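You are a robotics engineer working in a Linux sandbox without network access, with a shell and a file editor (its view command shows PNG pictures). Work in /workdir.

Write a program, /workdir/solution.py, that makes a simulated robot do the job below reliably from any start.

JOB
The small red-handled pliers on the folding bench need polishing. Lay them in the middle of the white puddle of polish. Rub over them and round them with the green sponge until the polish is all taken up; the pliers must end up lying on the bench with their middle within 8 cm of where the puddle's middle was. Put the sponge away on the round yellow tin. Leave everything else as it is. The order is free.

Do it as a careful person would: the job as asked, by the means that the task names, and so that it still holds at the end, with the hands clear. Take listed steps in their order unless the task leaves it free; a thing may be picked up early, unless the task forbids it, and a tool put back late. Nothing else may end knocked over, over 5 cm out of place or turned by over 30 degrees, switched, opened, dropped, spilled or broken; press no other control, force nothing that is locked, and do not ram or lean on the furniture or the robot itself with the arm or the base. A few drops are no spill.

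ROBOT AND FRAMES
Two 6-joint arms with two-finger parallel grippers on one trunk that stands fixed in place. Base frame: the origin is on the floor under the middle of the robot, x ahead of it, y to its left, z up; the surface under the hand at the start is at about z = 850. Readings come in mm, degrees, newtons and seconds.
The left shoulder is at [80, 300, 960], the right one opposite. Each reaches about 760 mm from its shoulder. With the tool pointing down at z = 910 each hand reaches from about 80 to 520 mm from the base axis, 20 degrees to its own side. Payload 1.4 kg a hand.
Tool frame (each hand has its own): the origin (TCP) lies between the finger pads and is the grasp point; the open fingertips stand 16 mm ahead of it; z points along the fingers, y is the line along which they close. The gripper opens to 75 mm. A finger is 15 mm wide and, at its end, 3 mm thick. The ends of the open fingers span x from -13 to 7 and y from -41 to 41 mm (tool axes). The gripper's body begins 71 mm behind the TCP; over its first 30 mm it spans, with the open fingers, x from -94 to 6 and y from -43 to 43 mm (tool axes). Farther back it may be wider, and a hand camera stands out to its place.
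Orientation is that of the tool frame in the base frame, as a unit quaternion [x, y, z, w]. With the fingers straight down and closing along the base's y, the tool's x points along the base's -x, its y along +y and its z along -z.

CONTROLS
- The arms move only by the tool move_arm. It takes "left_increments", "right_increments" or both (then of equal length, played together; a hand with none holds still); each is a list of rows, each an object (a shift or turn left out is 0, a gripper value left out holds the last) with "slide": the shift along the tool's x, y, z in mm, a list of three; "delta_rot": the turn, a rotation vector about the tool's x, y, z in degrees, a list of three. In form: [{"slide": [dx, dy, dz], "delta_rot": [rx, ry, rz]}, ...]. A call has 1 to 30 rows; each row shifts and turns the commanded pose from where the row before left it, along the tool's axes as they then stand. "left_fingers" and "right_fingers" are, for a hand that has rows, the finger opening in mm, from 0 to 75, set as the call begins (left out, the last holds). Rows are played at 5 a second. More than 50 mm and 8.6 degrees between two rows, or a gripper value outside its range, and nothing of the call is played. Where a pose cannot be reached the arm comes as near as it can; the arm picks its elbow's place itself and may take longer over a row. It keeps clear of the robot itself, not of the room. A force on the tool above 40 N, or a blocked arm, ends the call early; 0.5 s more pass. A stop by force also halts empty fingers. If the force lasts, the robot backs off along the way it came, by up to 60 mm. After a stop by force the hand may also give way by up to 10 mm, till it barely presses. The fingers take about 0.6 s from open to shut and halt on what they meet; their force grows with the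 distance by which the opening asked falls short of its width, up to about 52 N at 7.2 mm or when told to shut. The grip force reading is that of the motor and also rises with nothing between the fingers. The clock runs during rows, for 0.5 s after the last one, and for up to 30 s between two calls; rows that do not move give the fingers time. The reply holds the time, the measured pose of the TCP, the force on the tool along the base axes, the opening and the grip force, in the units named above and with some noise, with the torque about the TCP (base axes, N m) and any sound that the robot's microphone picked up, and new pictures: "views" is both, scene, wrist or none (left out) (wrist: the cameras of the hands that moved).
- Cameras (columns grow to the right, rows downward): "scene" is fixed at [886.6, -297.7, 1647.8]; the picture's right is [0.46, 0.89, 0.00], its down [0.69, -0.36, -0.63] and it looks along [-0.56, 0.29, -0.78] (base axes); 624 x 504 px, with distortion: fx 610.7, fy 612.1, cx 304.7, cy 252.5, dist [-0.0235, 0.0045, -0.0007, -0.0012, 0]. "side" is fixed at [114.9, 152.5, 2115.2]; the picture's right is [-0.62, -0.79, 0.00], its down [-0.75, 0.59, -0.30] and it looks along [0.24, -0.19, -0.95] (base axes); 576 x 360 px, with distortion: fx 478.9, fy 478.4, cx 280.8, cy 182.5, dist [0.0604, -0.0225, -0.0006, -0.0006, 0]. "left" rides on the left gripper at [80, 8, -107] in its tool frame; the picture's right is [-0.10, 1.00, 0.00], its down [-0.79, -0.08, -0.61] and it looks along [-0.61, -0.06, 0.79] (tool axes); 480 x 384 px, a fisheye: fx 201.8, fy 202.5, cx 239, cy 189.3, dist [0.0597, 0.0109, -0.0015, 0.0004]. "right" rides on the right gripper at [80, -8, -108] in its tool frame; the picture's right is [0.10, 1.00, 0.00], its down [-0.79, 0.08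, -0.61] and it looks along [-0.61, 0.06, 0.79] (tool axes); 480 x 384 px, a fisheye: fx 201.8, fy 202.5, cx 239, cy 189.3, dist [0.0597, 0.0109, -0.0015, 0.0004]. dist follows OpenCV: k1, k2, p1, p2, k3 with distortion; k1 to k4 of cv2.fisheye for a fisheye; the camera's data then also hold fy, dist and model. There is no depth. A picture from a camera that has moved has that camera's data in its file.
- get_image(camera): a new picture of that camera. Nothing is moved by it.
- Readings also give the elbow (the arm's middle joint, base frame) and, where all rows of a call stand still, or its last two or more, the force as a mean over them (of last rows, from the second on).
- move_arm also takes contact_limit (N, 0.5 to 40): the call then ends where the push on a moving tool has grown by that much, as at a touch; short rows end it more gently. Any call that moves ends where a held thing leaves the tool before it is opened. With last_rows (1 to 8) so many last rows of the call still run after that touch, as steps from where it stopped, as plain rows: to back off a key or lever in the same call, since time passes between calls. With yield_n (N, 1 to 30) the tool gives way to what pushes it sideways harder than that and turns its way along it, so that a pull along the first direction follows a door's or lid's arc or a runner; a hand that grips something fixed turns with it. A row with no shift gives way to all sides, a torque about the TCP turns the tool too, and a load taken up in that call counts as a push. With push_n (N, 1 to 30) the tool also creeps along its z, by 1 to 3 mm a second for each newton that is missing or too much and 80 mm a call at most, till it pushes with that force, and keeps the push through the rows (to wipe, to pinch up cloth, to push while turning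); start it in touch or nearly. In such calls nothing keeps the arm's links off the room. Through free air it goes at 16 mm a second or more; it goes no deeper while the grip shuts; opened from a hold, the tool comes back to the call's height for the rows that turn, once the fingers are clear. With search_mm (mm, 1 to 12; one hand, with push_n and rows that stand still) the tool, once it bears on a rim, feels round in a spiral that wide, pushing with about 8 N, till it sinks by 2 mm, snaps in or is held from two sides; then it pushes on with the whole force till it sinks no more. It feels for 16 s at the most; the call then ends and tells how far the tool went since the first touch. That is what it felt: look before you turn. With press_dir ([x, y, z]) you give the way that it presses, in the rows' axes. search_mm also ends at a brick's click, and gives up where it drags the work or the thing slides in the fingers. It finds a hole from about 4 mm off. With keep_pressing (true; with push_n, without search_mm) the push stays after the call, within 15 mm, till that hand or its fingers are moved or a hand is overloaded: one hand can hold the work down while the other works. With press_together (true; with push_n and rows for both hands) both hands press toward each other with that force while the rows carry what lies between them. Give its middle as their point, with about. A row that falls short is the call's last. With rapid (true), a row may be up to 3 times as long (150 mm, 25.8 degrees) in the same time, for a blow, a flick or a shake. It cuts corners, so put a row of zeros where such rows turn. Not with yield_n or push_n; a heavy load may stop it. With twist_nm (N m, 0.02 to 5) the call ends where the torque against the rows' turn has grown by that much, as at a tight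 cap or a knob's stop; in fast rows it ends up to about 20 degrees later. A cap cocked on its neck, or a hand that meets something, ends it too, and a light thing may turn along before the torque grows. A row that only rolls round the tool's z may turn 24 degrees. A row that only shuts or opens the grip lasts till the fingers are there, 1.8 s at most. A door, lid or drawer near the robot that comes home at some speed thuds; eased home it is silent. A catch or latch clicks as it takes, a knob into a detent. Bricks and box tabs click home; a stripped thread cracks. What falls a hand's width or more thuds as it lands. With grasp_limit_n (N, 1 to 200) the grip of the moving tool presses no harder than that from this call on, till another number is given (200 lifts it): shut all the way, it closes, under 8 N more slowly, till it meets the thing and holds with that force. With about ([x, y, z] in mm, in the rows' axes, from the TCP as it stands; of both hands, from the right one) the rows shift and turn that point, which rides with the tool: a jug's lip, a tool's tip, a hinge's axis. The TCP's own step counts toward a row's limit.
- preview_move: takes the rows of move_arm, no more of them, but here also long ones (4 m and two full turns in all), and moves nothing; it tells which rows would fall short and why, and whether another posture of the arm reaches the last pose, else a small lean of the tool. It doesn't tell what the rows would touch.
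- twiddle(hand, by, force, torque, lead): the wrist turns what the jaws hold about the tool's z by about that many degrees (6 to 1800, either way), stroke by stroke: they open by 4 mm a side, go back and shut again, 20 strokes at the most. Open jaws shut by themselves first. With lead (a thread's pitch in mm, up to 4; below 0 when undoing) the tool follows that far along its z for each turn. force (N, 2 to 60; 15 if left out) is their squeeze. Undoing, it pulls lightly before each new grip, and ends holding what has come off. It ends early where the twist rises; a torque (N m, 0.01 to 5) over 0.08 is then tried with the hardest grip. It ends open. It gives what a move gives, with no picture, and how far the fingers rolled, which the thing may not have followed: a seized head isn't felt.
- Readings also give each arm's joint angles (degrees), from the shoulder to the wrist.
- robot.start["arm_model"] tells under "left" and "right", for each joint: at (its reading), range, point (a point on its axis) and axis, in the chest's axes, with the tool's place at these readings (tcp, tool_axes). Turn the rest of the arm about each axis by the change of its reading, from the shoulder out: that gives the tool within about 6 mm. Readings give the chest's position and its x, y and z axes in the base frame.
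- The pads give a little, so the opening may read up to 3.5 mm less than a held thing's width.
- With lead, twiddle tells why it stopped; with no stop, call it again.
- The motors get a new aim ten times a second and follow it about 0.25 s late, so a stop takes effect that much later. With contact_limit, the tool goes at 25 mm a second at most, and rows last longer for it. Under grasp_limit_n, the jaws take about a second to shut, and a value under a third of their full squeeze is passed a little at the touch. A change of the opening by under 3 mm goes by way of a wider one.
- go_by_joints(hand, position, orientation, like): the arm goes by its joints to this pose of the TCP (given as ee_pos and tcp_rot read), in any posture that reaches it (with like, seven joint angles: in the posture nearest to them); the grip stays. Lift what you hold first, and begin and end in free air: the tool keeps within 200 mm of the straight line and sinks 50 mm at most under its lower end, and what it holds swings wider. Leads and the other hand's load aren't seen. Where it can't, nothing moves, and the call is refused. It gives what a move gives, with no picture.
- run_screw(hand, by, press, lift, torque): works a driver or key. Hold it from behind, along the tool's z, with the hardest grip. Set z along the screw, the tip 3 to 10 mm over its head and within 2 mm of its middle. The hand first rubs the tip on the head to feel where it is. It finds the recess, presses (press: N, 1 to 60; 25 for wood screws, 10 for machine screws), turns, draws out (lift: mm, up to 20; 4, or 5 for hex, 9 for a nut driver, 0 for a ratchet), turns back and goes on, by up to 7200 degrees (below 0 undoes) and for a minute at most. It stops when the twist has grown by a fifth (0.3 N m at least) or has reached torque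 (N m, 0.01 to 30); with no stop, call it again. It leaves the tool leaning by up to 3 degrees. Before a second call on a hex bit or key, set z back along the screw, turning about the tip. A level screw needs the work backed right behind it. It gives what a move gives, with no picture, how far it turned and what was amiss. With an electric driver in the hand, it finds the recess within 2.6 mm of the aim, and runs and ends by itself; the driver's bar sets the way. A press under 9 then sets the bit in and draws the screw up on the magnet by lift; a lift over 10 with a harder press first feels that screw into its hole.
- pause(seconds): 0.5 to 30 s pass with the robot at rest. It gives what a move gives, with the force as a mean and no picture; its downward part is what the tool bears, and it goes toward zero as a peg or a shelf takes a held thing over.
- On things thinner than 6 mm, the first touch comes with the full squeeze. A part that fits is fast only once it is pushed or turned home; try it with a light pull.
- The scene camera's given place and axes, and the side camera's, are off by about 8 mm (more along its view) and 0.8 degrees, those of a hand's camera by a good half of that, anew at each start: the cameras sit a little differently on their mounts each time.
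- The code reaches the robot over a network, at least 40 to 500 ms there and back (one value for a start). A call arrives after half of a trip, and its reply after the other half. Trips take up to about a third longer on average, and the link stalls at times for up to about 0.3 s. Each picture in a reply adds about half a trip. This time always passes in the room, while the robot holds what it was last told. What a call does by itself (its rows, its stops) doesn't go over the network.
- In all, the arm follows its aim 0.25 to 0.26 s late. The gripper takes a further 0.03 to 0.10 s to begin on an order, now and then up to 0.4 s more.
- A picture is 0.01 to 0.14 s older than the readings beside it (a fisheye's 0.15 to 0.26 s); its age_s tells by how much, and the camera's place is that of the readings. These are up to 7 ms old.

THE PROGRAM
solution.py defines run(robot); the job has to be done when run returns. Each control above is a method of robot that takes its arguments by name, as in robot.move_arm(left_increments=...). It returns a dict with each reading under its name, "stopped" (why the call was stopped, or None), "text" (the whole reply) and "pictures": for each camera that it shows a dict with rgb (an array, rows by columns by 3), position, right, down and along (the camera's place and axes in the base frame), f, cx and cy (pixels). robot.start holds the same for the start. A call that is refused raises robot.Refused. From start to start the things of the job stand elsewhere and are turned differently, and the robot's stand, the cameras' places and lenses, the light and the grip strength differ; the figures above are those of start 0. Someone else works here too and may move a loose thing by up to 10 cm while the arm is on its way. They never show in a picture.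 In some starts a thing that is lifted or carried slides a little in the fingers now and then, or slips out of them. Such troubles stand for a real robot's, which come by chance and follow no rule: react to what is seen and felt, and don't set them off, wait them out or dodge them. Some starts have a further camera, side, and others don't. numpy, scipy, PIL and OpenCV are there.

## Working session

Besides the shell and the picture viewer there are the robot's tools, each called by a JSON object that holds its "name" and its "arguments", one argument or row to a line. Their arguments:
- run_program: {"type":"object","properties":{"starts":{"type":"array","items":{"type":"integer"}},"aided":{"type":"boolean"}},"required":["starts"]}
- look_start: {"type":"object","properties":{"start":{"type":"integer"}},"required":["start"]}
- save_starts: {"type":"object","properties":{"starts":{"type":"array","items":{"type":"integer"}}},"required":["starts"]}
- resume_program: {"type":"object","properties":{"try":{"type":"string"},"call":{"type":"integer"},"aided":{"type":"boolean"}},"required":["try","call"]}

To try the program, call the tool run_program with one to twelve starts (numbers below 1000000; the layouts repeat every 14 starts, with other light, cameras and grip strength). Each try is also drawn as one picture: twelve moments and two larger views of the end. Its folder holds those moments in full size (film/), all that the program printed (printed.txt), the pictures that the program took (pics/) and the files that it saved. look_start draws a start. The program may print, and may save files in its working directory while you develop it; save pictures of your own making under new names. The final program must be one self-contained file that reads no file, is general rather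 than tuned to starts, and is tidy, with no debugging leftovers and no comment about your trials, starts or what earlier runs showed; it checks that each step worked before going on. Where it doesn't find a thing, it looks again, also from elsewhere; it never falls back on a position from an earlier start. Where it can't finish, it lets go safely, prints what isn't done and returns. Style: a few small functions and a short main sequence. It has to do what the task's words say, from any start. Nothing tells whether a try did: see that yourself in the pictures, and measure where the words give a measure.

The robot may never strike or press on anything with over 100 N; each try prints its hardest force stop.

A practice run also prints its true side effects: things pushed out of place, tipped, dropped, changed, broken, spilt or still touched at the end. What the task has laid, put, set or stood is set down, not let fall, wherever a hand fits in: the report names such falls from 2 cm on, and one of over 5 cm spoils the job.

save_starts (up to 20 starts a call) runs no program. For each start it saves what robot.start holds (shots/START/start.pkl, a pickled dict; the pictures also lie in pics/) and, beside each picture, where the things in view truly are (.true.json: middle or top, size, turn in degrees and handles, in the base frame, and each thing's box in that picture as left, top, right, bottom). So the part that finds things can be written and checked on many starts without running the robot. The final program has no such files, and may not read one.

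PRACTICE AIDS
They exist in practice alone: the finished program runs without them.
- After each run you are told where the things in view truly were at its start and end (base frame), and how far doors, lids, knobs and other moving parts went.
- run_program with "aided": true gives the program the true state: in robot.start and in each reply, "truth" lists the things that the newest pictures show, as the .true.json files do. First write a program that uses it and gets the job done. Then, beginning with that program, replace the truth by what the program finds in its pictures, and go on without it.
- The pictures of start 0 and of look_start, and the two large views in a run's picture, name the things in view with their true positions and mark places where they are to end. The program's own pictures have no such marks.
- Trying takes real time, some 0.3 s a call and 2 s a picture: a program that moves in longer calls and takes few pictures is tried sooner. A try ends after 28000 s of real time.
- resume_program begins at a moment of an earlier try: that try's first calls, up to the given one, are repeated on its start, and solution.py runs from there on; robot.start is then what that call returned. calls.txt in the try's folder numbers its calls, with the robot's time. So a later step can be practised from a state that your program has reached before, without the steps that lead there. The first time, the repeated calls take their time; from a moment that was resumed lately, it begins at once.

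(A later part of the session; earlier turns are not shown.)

```bash
cd /workdir; mkdir -p dev my; cat > dev/sheet.py <<'E'
import pickle, numpy as np, cv2, sys, json
def load(s): return pickle.load(open(f'/workdir/shots/{s}/start.pkl','rb'))
def sheet(ims, cols, path, labels=None):
    h=max(i.shape[0] for i in ims); w=max(i.shape[1] for i in ims)
    rows=(len(ims)+cols-1)//cols
    S=np.zeros((rows*h,cols*w,3),np.uint8)
    for k,i in enumerate(ims):
        i=np.ascontiguousarray(i).copy()
        if i.ndim==2: i=np.dstack([i]*3)
        if labels: cv2.putText(i,str(labels[k]),(4,18),0,0.6,(0,255,255),2)
        S[(k//cols)*h:(k//cols)*h+i.shape[0],(k%cols)*w:(k%cols)*w+i.shape[1]]=i
    cv2.imwrite(path,S[...,::-1])
if __name__=='__main__':
    for a in (0,6,12):
        ss=list(range(a,a+6))
        sheet([load(s)['pictures']['scene']['rgb'] for s in ss],3,f'/workdir/my/scene_{a}.png',ss)
E
python3 dev/sheet.py; python3 -c "
import json,pickle,glob
for s in range(20):
    d=pickle.load(open(f'shots/{s}/start.pkl','rb'))
    print('---',s,d['left_ee_pos'],d['right_ee_pos'],d['chest position'] if 'chest position' in d else '', {c:(p['position'],p['rgb'].shape[:2]) for c,p in d['pictures'].items() if c in('scene','side')})
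    seen={}
    for f in glob.glob(f'shots/{s}/pics/*.true.json'):
        t=json.load(open(f))
        for o in (t if isinstance(t,list) else t['things']):
            seen.setdefault(o['name']+str(o.get('middle')),[o,[]])[1].append(f.split('_')[1][:-10])
    for k,(o,c) in sorted(seen.items()): print('   ',{a:b for a,b in o.items() if a!='box'},c)
"
```

```text
--- 0 [397.9, 301.8, 885.0] [397.9, -300.3, 884.6] [-0.1, 0.1, 960.2] {'scene': (array([ 886.6, -297.7, 1647.8]), (504, 624)), 'side': (array([ 114.9,  152.5, 2115.2]), (360, 576))}
    {'name': 'folding bench', 'top': [738.0, -400.0, 850.0], 'size': [2160.0, 660.0], 'yaw': -90.0} ['side', 'scene', 'right', 'left']
    {'name': 'pliers', 'centre': [454.0, -261.0, 858.0], 'size': [173.0, 40.0, 16.0], 'yaw': 3.0, 'tilt': 1, 'foot_top_z': [848.0, 867.0], 'handles': [[414.0, -255.0, 857.0]]} ['side', 'scene', 'right', 'left']
    {'name': 'shoe dryer dial', 'centre': [788.0, 155.0, 914.0], 'handles': [[788.0, 155.0, 920.0]], 'moves': 'turns', 'axis': [0.0, 0.0, -1.0], 'pivot': [788.0, 155.0, 905.0], 'now': 0.0, 'shut_open': [0.0, 90.0]} ['side', 'scene', 'right', 'left']
    {'name': 'shoe', 'centre': [558.0, 281.0, 887.0], 'size': [88.0, 245.0, 73.0], 'yaw': -90.0, 'tilt': 0, 'foot_top_z': [850.0, 923.0]} ['side', 'side', 'scene', 'scene', 'right', 'right', 'left', 'left']
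    {'name': 'sponge', 'centre': [462.0, 93.0, 866.0], 'corners': [[435.0, 140.0, 867.0], [409.0, 86.0, 853.0], [489.0, 46.0, 853.0], [515.0, 100.0, 853.0]], 'top_z': 882.0} ['side', 'scene', 'right', 'left']
    {'name': 'wax tin', 'centre': [687.0, 18.0, 859.0], 'size': [80.0, 80.0, 18.0], 'yaw': 64.0, 'tilt': 0, 'foot_top_z': [850.0, 868.0]} ['side', 'scene', 'right', 'left']
--- 1 [398.7, 300.1, 885.1] [398.8, -299.2, 885.4] [-0.1, -0.1, 960.0] {'scene': (array([ 823.7, -343. , 1685.5]), (504, 624)), 'side': (array([ 336.5,   94.1, 1882.5]), (360, 576))}
    {'name': 'folding bench', 'top': [688.0, -250.0, 850.0], 'size': [2160.0, 660.0], 'yaw': -90.0} ['side', 'scene', 'right', 'left']
    {'name': 'ironing pad', 'centre': [578.0, -650.0, 854.0], 'size': [620.0, 420.0, 8.0], 'yaw': -90.0, 'tilt': 0, 'foot_top_z': [850.0, 858.0]} ['side', 'scene', 'right', 'left']
    {'name': 'pliers', 'centre': [404.0, -184.0, 858.0], 'size': [173.0, 40.0, 16.0], 'yaw': -166.0, 'tilt': 1, 'foot_top_z': [848.0, 867.0], 'handles': [[445.0, -182.0, 857.0]]} ['side', 'scene', 'right', 'left']
    {'name': 'shoe dryer dial', 'centre': [738.0, 305.0, 914.0], 'handles': [[738.0, 305.0, 920.0]], 'moves': 'turns', 'axis': [0.0, 0.0, -1.0], 'pivot': [738.0, 305.0, 905.0], 'now': 0.0, 'shut_open': [0.0, 90.0]} ['side', 'scene', 'right', 'left']
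    {'name': 'shoe', 'centre': [508.0, 431.0, 887.0], 'size': [88.0, 245.0, 73.0], 'yaw': -90.0, 'tilt': 0, 'foot_top_z': [850.0, 923.0]} ['side', 'side', 'scene', 'scene', 'right', 'right', 'left', 'left']
    {'name': 'sponge', 'centre': [474.0, 156.0, 866.0], 'corners': [[455.0, 206.0, 853.0], [435.0, 119.0, 853.0], [494.0, 106.0, 867.0], [513.0, 193.0, 879.0]], 'top_z': 882.0} ['side', 'scene', 'right', 'left']
    {'name': 'tea towel', 'centre': [578.0, -653.0, 859.0], 'corners': [[429.0, -456.0, 859.0], [429.0, -818.0, 862.0], [709.0, -837.0, 860.0], [708.0, -476.0, 865.0]], 'top_z': 865.0, 'own_corners': [[429.0, -456.0, 859.0], [429.0, -818.0, 862.0], [709.0, -837.0, 860.0], [708.0, -476.0, 865.0]], 'lies_open': 1.0} ['side', 'scene', 'right', 'left']
    {'name': 'wax tin', 'centre': [594.0, 300.0, 859.0], 'size': [80.0, 80.0, 18.0], 'yaw': 160.0, 'tilt': 0, 'foot_top_z': [850.0, 868.0]} ['side', 'scene', 'right', 'left']
--- 2 [398.1, 300.9, 886.4] [398.1, -302.8, 885.3] [-0.2, -0.1, 960.1] {'scene': (array([ 850.7,  364.2, 1666.3]), (504, 624)), 'side': (array([ 229.4,   94.1, 2221.7]), (360, 576))}
    {'name': 'folding bench', 'top': [688.0, -250.0, 850.0], 'size': [2160.0, 660.0], 'yaw': -90.0} ['side', 'scene', 'right', 'left']
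    {'name': 'ironing pad', 'centre': [578.0, -650.0, 854.0], 'size': [620.0, 420.0, 8.0], 'yaw': -90.0, 'tilt': 0, 'foot_top_z': [850.0, 858.0]} ['side', 'scene', 'right', 'left']
    {'name': 'pliers', 'centre': [525.0, -188.0, 858.0], 'size': [173.0, 40.0, 16.0], 'yaw': 39.0, 'tilt': 1, 'foot_top_z': [848.0, 867.0], 'handles': [[488.0, -208.0, 857.0]]} ['side', 'scene', 'right', 'left']
    {'name': 'shoe dryer dial', 'centre': [738.0, 305.0, 914.0], 'handles': [[738.0, 305.0, 920.0]], 'moves': 'turns', 'axis': [0.0, 0.0, -1.0], 'pivot': [738.0, 305.0, 905.0], 'now': 0.0, 'shut_open': [0.0, 90.0]} ['side', 'scene', 'right', 'left']
    {'name': 'shoe', 'centre': [508.0, 431.0, 887.0], 'size': [88.0, 245.0, 73.0], 'yaw': -90.0, 'tilt': 0, 'foot_top_z': [850.0, 923.0]} ['side', 'side', 'scene', 'scene', 'right', 'right', 'left', 'left']
    {'name': 'sponge', 'centre': [381.0, 97.0, 866.0], 'corners': [[358.0, 146.0, 853.0], [327.0, 94.0, 867.0], [404.0, 48.0, 879.0], [435.0, 100.0, 867.0]], 'top_z': 882.0} ['side', 'scene', 'right', 'left']
    {'name': 'tea towel', 'centre': [578.0, -653.0, 859.0], 'corners': [[429.0, -456.0, 859.0], [429.0, -818.0, 862.0], [709.0, -837.0, 860.0], [708.0, -476.0, 865.0]], 'top_z': 865.0, 'own_corners': [[429.0, -456.0, 859.0], [429.0, -818.0, 862.0], [709.0, -837.0, 860.0], [708.0, -476.0, 865.0]], 'lies_open': 1.0} ['side', 'scene', 'right', 'left']
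    {'name': 'wax tin', 'centre': [613.0, 244.0, 859.0], 'size': [80.0, 80.0, 18.0], 'yaw': -37.0, 'tilt': 0, 'foot_top_z': [850.0, 868.0]} ['side', 'scene', 'right', 'left']
--- 3 [397.7, 299.2, 885.1] [394.7, -299.9, 884.9] [0.2, 0.2, 960.1] {'scene': (array([ 775.3, -389.3, 1599.1]), (504, 624)), 'side': (array([ 146.4,   89.5, 1750.1]), (360, 576))}
    {'name': 'folding bench', 'top': [688.0, -300.0, 850.0], 'size': [2160.0, 660.0], 'yaw': -90.0} ['side', 'scene', 'right', 'left']
    {'name': 'ironing pad', 'centre': [578.0, -700.0, 854.0], 'size': [620.0, 420.0, 8.0], 'yaw': -90.0, 'tilt': 0, 'foot_top_z': [850.0, 858.0]} ['side', 'scene', 'right', 'left']
    {'name': 'pliers', 'centre': [428.0, -176.0, 858.0], 'size': [173.0, 40.0, 16.0], 'yaw': -18.0, 'tilt': 1, 'foot_top_z': [848.0, 867.0], 'handles': [[391.0, -156.0, 857.0]]} ['side', 'scene', 'right', 'left']
    {'name': 'shoe dryer dial', 'centre': [738.0, 255.0, 914.0], 'handles': [[738.0, 255.0, 920.0]], 'moves': 'turns', 'axis': [0.0, 0.0, -1.0], 'pivot': [738.0, 255.0, 905.0], 'now': 0.0, 'shut_open': [0.0, 90.0]} ['side', 'scene', 'right', 'left']
    {'name': 'shoe', 'centre': [508.0, 381.0, 887.0], 'size': [88.0, 245.0, 73.0], 'yaw': -90.0, 'tilt': 0, 'foot_top_z': [850.0, 923.0]} ['side', 'side', 'scene', 'scene', 'right', 'right', 'left', 'left']
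    {'name': 'sponge', 'centre': [433.0, 175.0, 866.0], 'corners': [[446.0, 227.0, 853.0], [390.0, 207.0, 867.0], [420.0, 123.0, 879.0], [476.0, 143.0, 853.0]], 'top_z': 882.0} ['side', 'scene', 'right', 'left']
    {'name': 'tea towel', 'centre': [578.0, -703.0, 859.0], 'corners': [[429.0, -506.0, 859.0], [429.0, -868.0, 862.0], [709.0, -887.0, 860.0], [708.0, -526.0, 865.0]], 'top_z': 865.0, 'own_corners': [[429.0, -506.0, 859.0], [429.0, -868.0, 862.0], [709.0, -887.0, 860.0], [708.0, -526.0, 865.0]], 'lies_open': 1.0} ['side', 'scene', 'right', 'left']
    {'name': 'wax tin', 'centre': [613.0, 130.0, 859.0], 'size': [80.0, 80.0, 18.0], 'yaw': 59.0, 'tilt': 0, 'foot_top_z': [850.0, 868.0]} ['side', 'scene', 'right', 'left']
--- 4 [393.0, 297.5, 891.1] [396.9, -303.1, 884.4] [0.2, 0.2, 960.2] {'scene': (array([ 896.7,  327.7, 1478.4]), (504, 624)), 'side': (array([ 197.8,   49.2, 1763.8]), (360, 576))}
    {'name': 'folding bench', 'top': [688.0, -300.0, 850.0], 'size': [2160.0, 660.0], 'yaw': -90.0} ['side', 'scene', 'right', 'left']
    {'name': 'ironing pad', 'centre': [578.0, -700.0, 854.0], 'size': [620.0, 420.0, 8.0], 'yaw': -90.0, 'tilt': 0, 'foot_top_z': [850.0, 858.0]} ['side', 'scene', 'right', 'left']
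    {'name': 'pliers', 'centre': [504.0, -169.0, 858.0], 'size': [173.0, 40.0, 16.0], 'yaw': -20.0, 'tilt': 1, 'foot_top_z': [848.0, 867.0], 'handles': [[469.0, -149.0, 857.0]]} ['side', 'scene', 'right', 'left']
    {'name': 'shoe dryer dial', 'centre': [738.0, 255.0, 914.0], 'handles': [[738.0, 255.0, 920.0]], 'moves': 'turns', 'axis': [0.0, 0.0, -1.0], 'pivot': [738.0, 255.0, 905.0], 'now': 0.0, 'shut_open': [0.0, 90.0]} ['side', 'scene', 'right', 'left']
    {'name': 'shoe', 'centre': [508.0, 381.0, 887.0], 'size': [88.0, 245.0, 73.0], 'yaw': -90.0, 'tilt': 0, 'foot_top_z': [850.0, 923.0]} ['side', 'side', 'scene', 'scene', 'right', 'right', 'left', 'left']
    {'name': 'sponge', 'centre': [389.0, 161.0, 866.0], 'corners': [[388.0, 215.0, 853.0], [340.0, 139.0, 853.0], [390.0, 107.0, 853.0], [438.0, 183.0, 867.0]], 'top_z': 882.0} ['side', 'scene', 'right', 'left']
    {'name': 'tea towel', 'centre': [578.0, -703.0, 859.0], 'corners': [[429.0, -506.0, 859.0], [429.0, -868.0, 862.0], [709.0, -887.0, 860.0], [708.0, -526.0, 865.0]], 'top_z': 865.0, 'own_corners': [[429.0, -506.0, 859.0], [429.0, -868.0, 862.0], [709.0, -887.0, 860.0], [708.0, -526.0, 865.0]], 'lies_open': 1.0} ['side', 'scene', 'right', 'left']
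    {'name': 'wax tin', 'centre': [569.0, 119.0, 859.0], 'size': [80.0, 80.0, 18.0], 'yaw': 100.0, 'tilt': 0, 'foot_top_z': [850.0, 868.0]} ['side', 'scene', 'right', 'left']
--- 5 [398.8, 301.8, 884.6] [396.7, -302.9, 884.2] [-0.1, -0.1, 960.0] {'scene': (array([ 675.1, -448.3, 1584. ]), (504, 624)), 'side': (array([ 297.6,  -23.4, 1800.1]), (360, 576))}
    {'name': 'folding bench', 'top': [688.0, -300.0, 850.0], 'size': [2160.0, 660.0], 'yaw': -90.0} ['side', 'scene', 'right', 'left']
    {'name': 'ironing pad', 'centre': [578.0, -700.0, 854.0], 'size': [620.0, 420.0, 8.0], 'yaw': -90.0, 'tilt': 0, 'foot_top_z': [850.0, 858.0]} ['side', 'scene', 'right', 'left']
    {'name': 'pliers', 'centre': [425.0, -103.0, 858.0], 'size': [173.0, 40.0, 16.0], 'yaw': -100.0, 'tilt': 1, 'foot_top_z': [848.0, 867.0], 'handles': [[440.0, -64.0, 857.0]]} ['side', 'scene', 'right', 'left']
    {'name': 'shoe dryer dial', 'centre': [738.0, 255.0, 914.0], 'handles': [[738.0, 255.0, 920.0]], 'moves': 'turns', 'axis': [0.0, 0.0, -1.0], 'pivot': [738.0, 255.0, 905.0], 'now': 0.0, 'shut_open': [0.0, 90.0]} ['side', 'scene', 'right', 'left']
    {'name': 'shoe', 'centre': [508.0, 381.0, 887.0], 'size': [88.0, 245.0, 73.0], 'yaw': -90.0, 'tilt': 0, 'foot_top_z': [850.0, 923.0]} ['side', 'side', 'scene', 'scene', 'right', 'right', 'left', 'left']
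    {'name': 'sponge', 'centre': [431.0, 83.0, 866.0], 'corners': [[402.0, 129.0, 853.0], [400.0, 39.0, 853.0], [460.0, 37.0, 853.0], [462.0, 127.0, 867.0]], 'top_z': 882.0} ['side', 'scene', 'right', 'left']
    {'name': 'tea towel', 'centre': [578.0, -703.0, 859.0], 'corners': [[429.0, -506.0, 859.0], [429.0, -868.0, 862.0], [709.0, -887.0, 860.0], [708.0, -526.0, 865.0]], 'top_z': 865.0, 'own_corners': [[429.0, -506.0, 859.0], [429.0, -868.0, 862.0], [709.0, -887.0, 860.0], [708.0, -526.0, 865.0]], 'lies_open': 1.0} ['side', 'scene', 'right', 'left']
    {'name': 'wax tin', 'centre': [515.0, 200.0, 859.0], 'size': [80.0, 80.0, 18.0], 'yaw': 6.0, 'tilt': 0, 'foot_top_z': [850.0, 868.0]} ['side', 'scene', 'right', 'left']
--- 6 [396.9, 303.2, 886.6] [398.4, -299.9, 885.0] [-0.1, -0.1, 960.0] {'scene': (array([ 707.7,  502.8, 1601.8]), (504, 624)), 'side': (array([ 465.9,  -55.8, 2203.3]), (360, 576))}
    {'name': 'folding bench', 'top': [688.0, -250.0, 850.0], 'size': [2160.0, 660.0], 'yaw': -90.0} ['side', 'scene', 'right', 'left']
    {'name': 'ironing pad', 'centre': [578.0, -650.0, 854.0], 'size': [620.0, 420.0, 8.0], 'yaw': -90.0, 'tilt': 0, 'foot_top_z': [850.0, 858.0]} ['side', 'scene', 'right', 'left']
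    {'name': 'pliers', 'centre': [446.0, -265.0, 858.0], 'size': [173.0, 40.0, 16.0], 'yaw': -167.0, 'tilt': 1, 'foot_top_z': [848.0, 867.0], 'handles': [[488.0, -263.0, 857.0]]} ['side', 'scene', 'right', 'left']
    {'name': 'shoe dryer dial', 'centre': [738.0, 305.0, 914.0], 'handles': [[738.0, 305.0, 920.0]], 'moves': 'turns', 'axis': [0.0, 0.0, -1.0], 'pivot': [738.0, 305.0, 905.0], 'now': 0.0, 'shut_open': [0.0, 90.0]} ['side', 'scene', 'right', 'left']
    {'name': 'shoe', 'centre': [508.0, 431.0, 887.0], 'size': [88.0, 245.0, 73.0], 'yaw': -90.0, 'tilt': 0, 'foot_top_z': [850.0, 923.0]} ['side', 'side', 'scene', 'scene', 'right', 'right', 'left', 'left']
    {'name': 'sponge', 'centre': [395.0, 20.0, 866.0], 'corners': [[351.0, 51.0, 853.0], [349.0, -9.0, 853.0], [439.0, -11.0, 867.0], [441.0, 49.0, 853.0]], 'top_z': 882.0} ['side', 'scene', 'right', 'left']
    {'name': 'tea towel', 'centre': [578.0, -653.0, 859.0], 'corners': [[429.0, -456.0, 859.0], [429.0, -818.0, 862.0], [709.0, -837.0, 860.0], [708.0, -476.0, 865.0]], 'top_z': 865.0, 'own_corners': [[429.0, -456.0, 859.0], [429.0, -818.0, 862.0], [709.0, -837.0, 860.0], [708.0, -476.0, 865.0]], 'lies_open': 1.0} ['side', 'scene', 'right', 'left']
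    {'name': 'wax tin', 'centre': [545.0, 241.0, 859.0], 'size': [80.0, 80.0, 18.0], 'yaw': 117.0, 'tilt': 0, 'foot_top_z': [850.0, 868.0]} ['side', 'scene', 'right', 'left']
--- 7 [397.3, 297.0, 885.9] [398.0, -300.0, 885.1] [0.1, -0.1, 960.0] {'scene': (array([ 848.8,  494.5, 1527.3]), (504, 624)), 'side': (array([ 326.9, -191.3, 1796.4]), (360, 576))}
    {'name': 'folding bench', 'top': [688.0, -250.0, 850.0], 'size': [2160.0, 660.0], 'yaw': -90.0} ['side', 'scene', 'right', 'left']
    {'name': 'ironing pad', 'centre': [578.0, -650.0, 854.0], 'size': [620.0, 420.0, 8.0], 'yaw': -90.0, 'tilt': 0, 'foot_top_z': [850.0, 858.0]} ['side', 'scene', 'right', 'left']
    {'name': 'pliers', 'centre': [433.0, -94.0, 858.0], 'size': [173.0, 40.0, 16.0], 'yaw': 2.0, 'tilt': 1, 'foot_top_z': [848.0, 867.0], 'handles': [[393.0, -87.0, 857.0]]} ['side', 'scene', 'right', 'left']
    {'name': 'shoe dryer dial', 'centre': [738.0, 305.0, 914.0], 'handles': [[738.0, 305.0, 920.0]], 'moves': 'turns', 'axis': [0.0, 0.0, -1.0], 'pivot': [738.0, 305.0, 905.0], 'now': 0.0, 'shut_open': [0.0, 90.0]} ['side', 'scene', 'right', 'left']
    {'name': 'shoe', 'centre': [508.0, 431.0, 887.0], 'size': [88.0, 245.0, 73.0], 'yaw': -90.0, 'tilt': 0, 'foot_top_z': [850.0, 923.0]} ['side', 'side', 'scene', 'scene', 'right', 'right', 'left', 'left']
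    {'name': 'sponge', 'centre': [483.0, 139.0, 866.0], 'corners': [[523.0, 176.0, 853.0], [434.0, 162.0, 853.0], [443.0, 102.0, 853.0], [532.0, 116.0, 879.0]], 'top_z': 882.0} ['side', 'scene', 'right', 'left']
    {'name': 'tea towel', 'centre': [578.0, -653.0, 859.0], 'corners': [[429.0, -456.0, 859.0], [429.0, -818.0, 862.0], [709.0, -837.0, 860.0], [708.0, -476.0, 865.0]], 'top_z': 865.0, 'own_corners': [[429.0, -456.0, 859.0], [429.0, -818.0, 862.0], [709.0, -837.0, 860.0], [708.0, -476.0, 865.0]], 'lies_open': 1.0} ['side', 'scene', 'right', 'left']
    {'name': 'wax tin', 'centre': [684.0, 131.0, 859.0], 'size': [80.0, 80.0, 18.0], 'yaw': 46.0, 'tilt': 0, 'foot_top_z': [850.0, 868.0]} ['side', 'scene', 'right', 'left']
--- 8 [397.7, 298.1, 884.7] [398.8, -301.0, 884.7] [-0.0, -0.1, 960.1] {'scene': (array([ 891.8, -186.4, 1687.5]), (504, 624)), 'side': (array([ 221.2,  -13.4, 1848.1]), (360, 576))}
    {'name': 'folding bench', 'top': [738.0, -250.0, 850.0], 'size': [2160.0, 660.0], 'yaw': -90.0} ['side', 'scene', 'right', 'left']
< truncated lines 73-105 >
... 862.0], [709.0, -837.0, 860.0], [708.0, -476.0, 865.0]], 'lies_open': 1.0} ['side', 'scene', 'right', 'left']
    {'name': 'wax tin', 'centre': [636.0, 168.0, 859.0], 'size': [80.0, 80.0, 18.0], 'yaw': 155.0, 'tilt': 0, 'foot_top_z': [850.0, 868.0]} ['side', 'scene', 'right', 'left']
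--- 12 [398.8, 297.2, 885.9] [396.9, -303.1, 885.1] [0.1, -0.2, 959.9] {'scene': (array([ 906.1,  426.2, 1530. ]), (504, 624)), 'side': (array([ 130. ,   38.4, 1796.1]), (360, 576))}
    {'name': 'folding bench', 'top': [688.0, -250.0, 850.0], 'size': [2160.0, 660.0], 'yaw': -90.0} ['side', 'scene', 'right', 'left']
    {'name': 'ironing pad', 'centre': [578.0, -650.0, 854.0], 'size': [620.0, 420.0, 8.0], 'yaw': -90.0, 'tilt': 0, 'foot_top_z': [850.0, 858.0]} ['side', 'scene', 'right', 'left']
    {'name': 'pliers', 'centre': [409.0, -93.0, 858.0], 'size': [173.0, 40.0, 16.0], 'yaw': -79.0, 'tilt': 1, 'foot_top_z': [848.0, 867.0], 'handles': [[409.0, -52.0, 857.0]]} ['side', 'scene', 'right', 'left']
    {'name': 'shoe dryer dial', 'centre': [738.0, 305.0, 914.0], 'handles': [[738.0, 305.0, 920.0]], 'moves': 'turns', 'axis': [0.0, 0.0, -1.0], 'pivot': [738.0, 305.0, 905.0], 'now': 0.0, 'shut_open': [0.0, 90.0]} ['side', 'scene', 'right', 'left']
    {'name': 'shoe', 'centre': [508.0, 431.0, 887.0], 'size': [88.0, 245.0, 73.0], 'yaw': -90.0, 'tilt': 0, 'foot_top_z': [850.0, 923.0]} ['side', 'side', 'scene', 'scene', 'right', 'right', 'left', 'left']
    {'name': 'sponge', 'centre': [396.0, 189.0, 866.0], 'corners': [[372.0, 237.0, 867.0], [342.0, 185.0, 853.0], [420.0, 141.0, 853.0], [450.0, 193.0, 853.0]], 'top_z': 882.0} ['side', 'scene', 'right', 'left']
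    {'name': 'tea towel', 'centre': [578.0, -653.0, 859.0], 'corners': [[429.0, -456.0, 859.0], [429.0, -818.0, 862.0], [709.0, -837.0, 860.0], [708.0, -476.0, 865.0]], 'top_z': 865.0, 'own_corners': [[429.0, -456.0, 859.0], [429.0, -818.0, 862.0], [709.0, -837.0, 860.0], [708.0, -476.0, 865.0]], 'lies_open': 1.0} ['side', 'scene', 'right', 'left']
    {'name': 'wax tin', 'centre': [638.0, 195.0, 859.0], 'size': [80.0, 80.0, 18.0], 'yaw': -8.0, 'tilt': 0, 'foot_top_z': [850.0, 868.0]} ['side', 'scene', 'right', 'left']
--- 13 [397.7, 301.0, 885.2] [394.4, -302.2, 884.3] [-0.1, 0.1, 960.2] {'scene': (array([ 917.2, -167.2, 1670.1]), (504, 624)), 'side': (array([ 215. ,  184.6, 1773. ]), (360, 576))}
    {'name': 'folding bench', 'top': [688.0, -300.0, 850.0], 'size': [2160.0, 660.0], 'yaw': -90.0} ['side', 'scene', 'right', 'left']
    {'name': 'ironing pad', 'centre': [578.0, -700.0, 854.0], 'size': [620.0, 420.0, 8.0], 'yaw': -90.0, 'tilt': 0, 'foot_top_z': [850.0, 858.0]} ['side', 'scene', 'right', 'left']
    {'name': 'pliers', 'centre': [532.0, -227.0, 858.0], 'size': [173.0, 40.0, 16.0], 'yaw': 36.0, 'tilt': 1, 'foot_top_z': [848.0, 867.0], 'handles': [[495.0, -244.0, 857.0]]} ['side', 'scene', 'right', 'left']
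    {'name': 'shoe dryer dial', 'centre': [738.0, 255.0, 914.0], 'handles': [[738.0, 255.0, 920.0]], 'moves': 'turns', 'axis': [0.0, 0.0, -1.0], 'pivot': [738.0, 255.0, 905.0], 'now': 0.0, 'shut_open': [0.0, 90.0]} ['side', 'scene', 'right', 'left']
    {'name': 'shoe', 'centre': [508.0, 381.0, 887.0], 'size': [88.0, 245.0, 73.0], 'yaw': -90.0, 'tilt': 0, 'foot_top_z': [850.0, 923.0]} ['side', 'side', 'scene', 'scene', 'right', 'right', 'left', 'left']
    {'name': 'sponge', 'centre': [424.0, 138.0, 866.0], 'corners': [[455.0, 182.0, 853.0], [371.0, 150.0, 853.0], [393.0, 94.0, 853.0], [477.0, 126.0, 867.0]], 'top_z': 882.0} ['side', 'scene', 'right', 'left']
    {'name': 'tea towel', 'centre': [578.0, -703.0, 859.0], 'corners': [[429.0, -506.0, 859.0], [429.0, -868.0, 862.0], [709.0, -887.0, 860.0], [708.0, -526.0, 865.0]], 'top_z': 865.0, 'own_corners': [[429.0, -506.0, 859.0], [429.0, -868.0, 862.0], [709.0, -887.0, 860.0], [708.0, -526.0, 865.0]], 'lies_open': 1.0} ['side', 'scene', 'right', 'left']
    {'name': 'wax tin', 'centre': [688.0, 138.0, 859.0], 'size': [80.0, 80.0, 18.0], 'yaw': -31.0, 'tilt': 0, 'foot_top_z': [850.0, 868.0]} ['side', 'scene', 'right', 'left']
--- 14 [398.0, 301.7, 886.6] [397.8, -302.6, 885.4] [-0.1, -0.1, 960.0] {'scene': (array([ 680.7,  670.5, 1420.4]), (504, 624)), 'side': (array([  77.3,  -41.3, 2110.9]), (360, 576))}
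    {'name': 'folding bench', 'top': [738.0, -400.0, 850.0], 'size': [2160.0, 660.0], 'yaw': -90.0} ['side', 'scene', 'right', 'left']
    {'name': 'pliers', 'centre': [454.0, -261.0, 858.0], 'size': [173.0, 40.0, 16.0], 'yaw': 3.0, 'tilt': 1, 'foot_top_z': [848.0, 867.0], 'handles': [[414.0, -255.0, 857.0]]} ['side', 'scene', 'right', 'left']
    {'name': 'shoe dryer dial', 'centre': [788.0, 155.0, 914.0], 'handles': [[788.0, 155.0, 920.0]], 'moves': 'turns', 'axis': [0.0, 0.0, -1.0], 'pivot': [788.0, 155.0, 905.0], 'now': 0.0, 'shut_open': [0.0, 90.0]} ['side', 'scene', 'right', 'left']
    {'name': 'shoe', 'centre': [558.0, 281.0, 887.0], 'size': [88.0, 245.0, 73.0], 'yaw': -90.0, 'tilt': 0, 'foot_top_z': [850.0, 923.0]} ['side', 'side', 'scene', 'scene', 'right', 'right', 'left', 'left']
    {'name': 'sponge', 'centre': [462.0, 93.0, 866.0], 'corners': [[435.0, 140.0, 867.0], [409.0, 86.0, 853.0], [489.0, 46.0, 853.0], [515.0, 100.0, 853.0]], 'top_z': 882.0} ['side', 'scene', 'right', 'left']
    {'name': 'wax tin', 'centre': [687.0, 18.0, 859.0], 'size': [80.0, 80.0, 18.0], 'yaw': 64.0, 'tilt': 0, 'foot_top_z': [850.0, 868.0]} ['side', 'scene', 'right', 'left']
--- 15 [398.4, 296.9, 885.3] [399.0, -303.0, 885.4] [0.0, 0.2, 959.9] {'scene': (array([ 792.3,  508.5, 1631.2]), (504, 624)), 'side': (array([ 275. , -230.5, 1841.5]), (360, 576))}
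    {'name': 'folding bench', 'top': [688.0, -250.0, 850.0], 'size': [2160.0, 660.0], 'yaw': -90.0} ['side', 'scene', 'right', 'left']
    {'name': 'ironing pad', 'centre': [578.0, -650.0, 854.0], 'size': [620.0, 420.0, 8.0], 'yaw': -90.0, 'tilt': 0, 'foot_top_z': [850.0, 858.0]} ['side', 'scene', 'right', 'left']
    {'name': 'pliers', 'centre': [404.0, -184.0, 858.0], 'size': [173.0, 40.0, 16.0], 'yaw': -166.0, 'tilt': 1, 'foot_top_z': [848.0, 867.0], 'handles': [[445.0, -182.0, 857.0]]} ['side', 'scene', 'right', 'left']
    {'name': 'shoe dryer dial', 'centre': [738.0, 305.0, 914.0], 'handles': [[738.0, 305.0, 920.0]], 'moves': 'turns', 'axis': [0.0, 0.0, -1.0], 'pivot': [738.0, 305.0, 905.0], 'now': 0.0, 'shut_open': [0.0, 90.0]} ['side', 'scene', 'right', 'left']
    {'name': 'shoe', 'centre': [508.0, 431.0, 887.0], 'size': [88.0, 245.0, 73.0], 'yaw': -90.0, 'tilt': 0, 'foot_top_z': [850.0, 923.0]} ['side', 'side', 'scene', 'scene', 'right', 'right', 'left', 'left']
    {'name': 'sponge', 'centre': [474.0, 156.0, 866.0], 'corners': [[455.0, 206.0, 853.0], [435.0, 119.0, 853.0], [494.0, 106.0, 867.0], [513.0, 193.0, 879.0]], 'top_z': 882.0} ['side', 'scene', 'right', 'left']
    {'name': 'tea towel', 'centre': [578.0, -653.0, 859.0], 'corners': [[429.0, -456.0, 859.0], [429.0, -818.0, 862.0], [709.0, -837.0, 860.0], [708.0, -476.0, 865.0]], 'top_z': 865.0, 'own_corners': [[429.0, -456.0, 859.0], [429.0, -818.0, 862.0], [709.0, -837.0, 860.0], [708.0, -476.0, 865.0]], 'lies_open': 1.0} ['side', 'scene', 'right', 'left']
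    {'name': 'wax tin', 'centre': [594.0, 300.0, 859.0], 'size': [80.0, 80.0, 18.0], 'yaw': 160.0, 'tilt': 0, 'foot_top_z': [850.0, 868.0]} ['side', 'scene', 'right', 'left']
--- 16 [397.8, 297.7, 886.6] [398.1, -302.7, 885.4] [-0.2, -0.1, 959.9] {'scene': (array([ 703.4,  458.4, 1691.6]), (504, 624)), 'side': (array([ 332.1,   -2.3, 1885.2]), (360, 576))}
    {'name': 'folding bench', 'top': [688.0, -250.0, 850.0], 'size': [2160.0, 660.0], 'yaw': -90.0} ['side', 'scene', 'right', 'left']
    {'name': 'ironing pad', 'centre': [578.0, -650.0, 854.0], 'size': [620.0, 420.0, 8.0], 'yaw': -90.0, 'tilt': 0, 'foot_top_z': [850.0, 858.0]} ['side', 'scene', 'right', 'left']
    {'name': 'pliers', 'centre': [525.0, -188.0, 858.0], 'size': [173.0, 40.0, 16.0], 'yaw': 39.0, 'tilt': 1, 'foot_top_z': [848.0, 867.0], 'handles': [[488.0, -208.0, 857.0]]} ['side', 'scene', 'right', 'left']
    {'name': 'shoe dryer dial', 'centre': [738.0, 305.0, 914.0], 'handles': [[738.0, 305.0, 920.0]], 'moves': 'turns', 'axis': [0.0, 0.0, -1.0], 'pivot': [738.0, 305.0, 905.0], 'now': 0.0, 'shut_open': [0.0, 90.0]} ['side', 'scene', 'right', 'left']
    {'name': 'shoe', 'centre': [508.0, 431.0, 887.0], 'size': [88.0, 245.0, 73.0], 'yaw': -90.0, 'tilt': 0, 'foot_top_z': [850.0, 923.0]} ['side', 'side', 'scene', 'scene', 'right', 'right', 'left', 'left']
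    {'name': 'sponge', 'centre': [381.0, 97.0, 866.0], 'corners': [[358.0, 146.0, 853.0], [327.0, 94.0, 867.0], [404.0, 48.0, 879.0], [435.0, 100.0, 867.0]], 'top_z': 882.0} ['side', 'scene', 'right', 'left']
    {'name': 'tea towel', 'centre': [578.0, -653.0, 859.0], 'corners': [[429.0, -456.0, 859.0], [429.0, -818.0, 862.0], [709.0, -837.0, 860.0], [708.0, -476.0, 865.0]], 'top_z': 865.0, 'own_corners': [[429.0, -456.0, 859.0], [429.0, -818.0, 862.0], [709.0, -837.0, 860.0], [708.0, -476.0, 865.0]], 'lies_open': 1.0} ['side', 'scene', 'right', 'left']
    {'name': 'wax tin', 'centre': [613.0, 244.0, 859.0], 'size': [80.0, 80.0, 18.0], 'yaw': -37.0, 'tilt': 0, 'foot_top_z': [850.0, 868.0]} ['side', 'scene', 'right', 'left']
--- 17 [397.5, 299.6, 885.2] [394.5, -300.0, 884.7] [0.1, 0.1, 959.9] {'scene': (array([ 911.4, -230.3, 1583.2]), (504, 624)), 'side': (array([ 152.8,  -42.1, 1756.5]), (360, 576))}
    {'name': 'folding bench', 'top': [688.0, -300.0, 850.0], 'size': [2160.0, 660.0], 'yaw': -90.0} ['side', 'scene', 'right', 'left']
    {'name': 'ironing pad', 'centre': [578.0, -700.0, 854.0], 'size': [620.0, 420.0, 8.0], 'yaw': -90.0, 'tilt': 0, 'foot_top_z': [850.0, 858.0]} ['side', 'scene', 'right', 'left']
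    {'name': 'pliers', 'centre': [428.0, -176.0, 858.0], 'size': [173.0, 40.0, 16.0], 'yaw': -18.0, 'tilt': 1, 'foot_top_z': [848.0, 867.0], 'handles': [[391.0, -156.0, 857.0]]} ['side', 'scene', 'right', 'left']
    {'name': 'shoe dryer dial', 'centre': [738.0, 255.0, 914.0], 'handles': [[738.0, 255.0, 920.0]], 'moves': 'turns', 'axis': [0.0, 0.0, -1.0], 'pivot': [738.0, 255.0, 905.0], 'now': 0.0, 'shut_open': [0.0, 90.0]} ['side', 'scene', 'right', 'left']
    {'name': 'shoe', 'centre': [508.0, 381.0, 887.0], 'size': [88.0, 245.0, 73.0], 'yaw': -90.0, 'tilt': 0, 'foot_top_z': [850.0, 923.0]} ['side', 'side', 'scene', 'scene', 'right', 'right', 'left', 'left']
    {'name': 'sponge', 'centre': [433.0, 175.0, 866.0], 'corners': [[446.0, 227.0, 853.0], [390.0, 207.0, 867.0], [420.0, 123.0, 879.0], [476.0, 143.0, 853.0]], 'top_z': 882.0} ['side', 'scene', 'right', 'left']
    {'name': 'tea towel', 'centre': [578.0, -703.0, 859.0], 'corners': [[429.0, -506.0, 859.0], [429.0, -868.0, 862.0], [709.0, -887.0, 860.0], [708.0, -526.0, 865.0]], 'top_z': 865.0, 'own_corners': [[429.0, -506.0, 859.0], [429.0, -868.0, 862.0], [709.0, -887.0, 860.0], [708.0, -526.0, 865.0]], 'lies_open': 1.0} ['side', 'scene', 'right', 'left']
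    {'name': 'wax tin', 'centre': [613.0, 130.0, 859.0], 'size': [80.0, 80.0, 18.0], 'yaw': 59.0, 'tilt': 0, 'foot_top_z': [850.0, 868.0]} ['side', 'scene', 'right', 'left']
--- 18 [393.3, 303.0, 892.5] [396.8, -302.9, 884.6] [0.0, -0.2, 960.1] {'scene': (array([ 827.4,   76. , 1640.5]), (504, 624)), 'side': (array([ 179.2, -111.7, 1755.7]), (360, 576))}
    {'name': 'folding bench', 'top': [688.0, -300.0, 850.0], 'size': [2160.0, 660.0], 'yaw': -90.0} ['side', 'scene', 'right', 'left']
    {'name': 'ironing pad', 'centre': [578.0, -700.0, 854.0], 'size': [620.0, 420.0, 8.0], 'yaw': -90.0, 'tilt': 0, 'foot_top_z': [850.0, 858.0]} ['side', 'scene', 'right', 'left']
    {'name': 'pliers', 'centre': [504.0, -169.0, 858.0], 'size': [173.0, 40.0, 16.0], 'yaw': -20.0, 'tilt': 1, 'foot_top_z': [848.0, 867.0], 'handles': [[469.0, -149.0, 857.0]]} ['side', 'scene', 'right', 'left']
    {'name': 'shoe dryer dial', 'centre': [738.0, 255.0, 914.0], 'handles': [[738.0, 255.0, 920.0]], 'moves': 'turns', 'axis': [0.0, 0.0, -1.0], 'pivot': [738.0, 255.0, 905.0], 'now': 0.0, 'shut_open': [0.0, 90.0]} ['side', 'scene', 'right', 'left']
    {'name': 'shoe', 'centre': [508.0, 381.0, 887.0], 'size': [88.0, 245.0, 73.0], 'yaw': -90.0, 'tilt': 0, 'foot_top_z': [850.0, 923.0]} ['side', 'side', 'scene', 'scene', 'right', 'right', 'left', 'left']
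    {'name': 'sponge', 'centre': [389.0, 161.0, 866.0], 'corners': [[388.0, 215.0, 853.0], [340.0, 139.0, 853.0], [390.0, 107.0, 853.0], [438.0, 183.0, 867.0]], 'top_z': 882.0} ['side', 'scene', 'right', 'left']
    {'name': 'tea towel', 'centre': [578.0, -703.0, 859.0], 'corners': [[429.0, -506.0, 859.0], [429.0, -868.0, 862.0], [709.0, -887.0, 860.0], [708.0, -526.0, 865.0]], 'top_z': 865.0, 'own_corners': [[429.0, -506.0, 859.0], [429.0, -868.0, 862.0], [709.0, -887.0, 860.0], [708.0, -526.0, 865.0]], 'lies_open': 1.0} ['side', 'scene', 'right', 'left']
    {'name': 'wax tin', 'centre': [569.0, 119.0, 859.0], 'size': [80.0, 80.0, 18.0], 'yaw': 100.0, 'tilt': 0, 'foot_top_z': [850.0, 868.0]} ['side', 'scene', 'right', 'left']
--- 19 [398.9, 297.6, 884.3] [396.8, -301.1, 884.5] [0.1, 0.0, 960.1] {'scene': (array([ 907.1, -339.7, 1477.1]), (504, 624)), 'side': (array([  57.2,  -43.6, 1740.3]), (360, 576))}
    {'name': 'folding bench', 'top': [688.0, -300.0, 850.0], 'size': [2160.0, 660.0], 'yaw': -90.0} ['side', 'scene', 'right', 'left']
    {'name': 'ironing pad', 'centre': [578.0, -700.0, 854.0], 'size': [620.0, 420.0, 8.0], 'yaw': -90.0, 'tilt': 0, 'foot_top_z': [850.0, 858.0]} ['side', 'scene', 'right', 'left']
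    {'name': 'pliers', 'centre': [425.0, -103.0, 858.0], 'size': [173.0, 40.0, 16.0], 'yaw': -100.0, 'tilt': 1, 'foot_top_z': [848.0, 867.0], 'handles': [[440.0, -64.0, 857.0]]} ['side', 'scene', 'right', 'left']
    {'name': 'shoe dryer dial', 'centre': [738.0, 255.0, 914.0], 'handles': [[738.0, 255.0, 920.0]], 'moves': 'turns', 'axis': [0.0, 0.0, -1.0], 'pivot': [738.0, 255.0, 905.0], 'now': 0.0, 'shut_open': [0.0, 90.0]} ['side', 'scene', 'right', 'left']
    {'name': 'shoe', 'centre': [508.0, 381.0, 887.0], 'size': [88.0, 245.0, 73.0], 'yaw': -90.0, 'tilt': 0, 'foot_top_z': [850.0, 923.0]} ['side', 'side', 'scene', 'scene', 'right', 'right', 'left', 'left']
    {'name': 'sponge', 'centre': [431.0, 83.0, 866.0], 'corners': [[402.0, 129.0, 853.0], [400.0, 39.0, 853.0], [460.0, 37.0, 853.0], [462.0, 127.0, 867.0]], 'top_z': 882.0} ['side', 'scene', 'right', 'left']
    {'name': 'tea towel', 'centre': [578.0, -703.0, 859.0], 'corners': [[429.0, -506.0, 859.0], [429.0, -868.0, 862.0], [709.0, -887.0, 860.0], [708.0, -526.0, 865.0]], 'top_z': 865.0, 'own_corners': [[429.0, -506.0, 859.0], [429.0, -868.0, 862.0], [709.0, -887.0, 860.0], [708.0, -526.0, 865.0]], 'lies_open': 1.0} ['side', 'scene', 'right', 'left']
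    {'name': 'wax tin', 'centre': [515.0, 200.0, 859.0], 'size': [80.0, 80.0, 18.0], 'yaw': 6.0, 'tilt': 0, 'foot_top_z': [850.0, 868.0]} ['side', 'scene', 'right', 'left']
```

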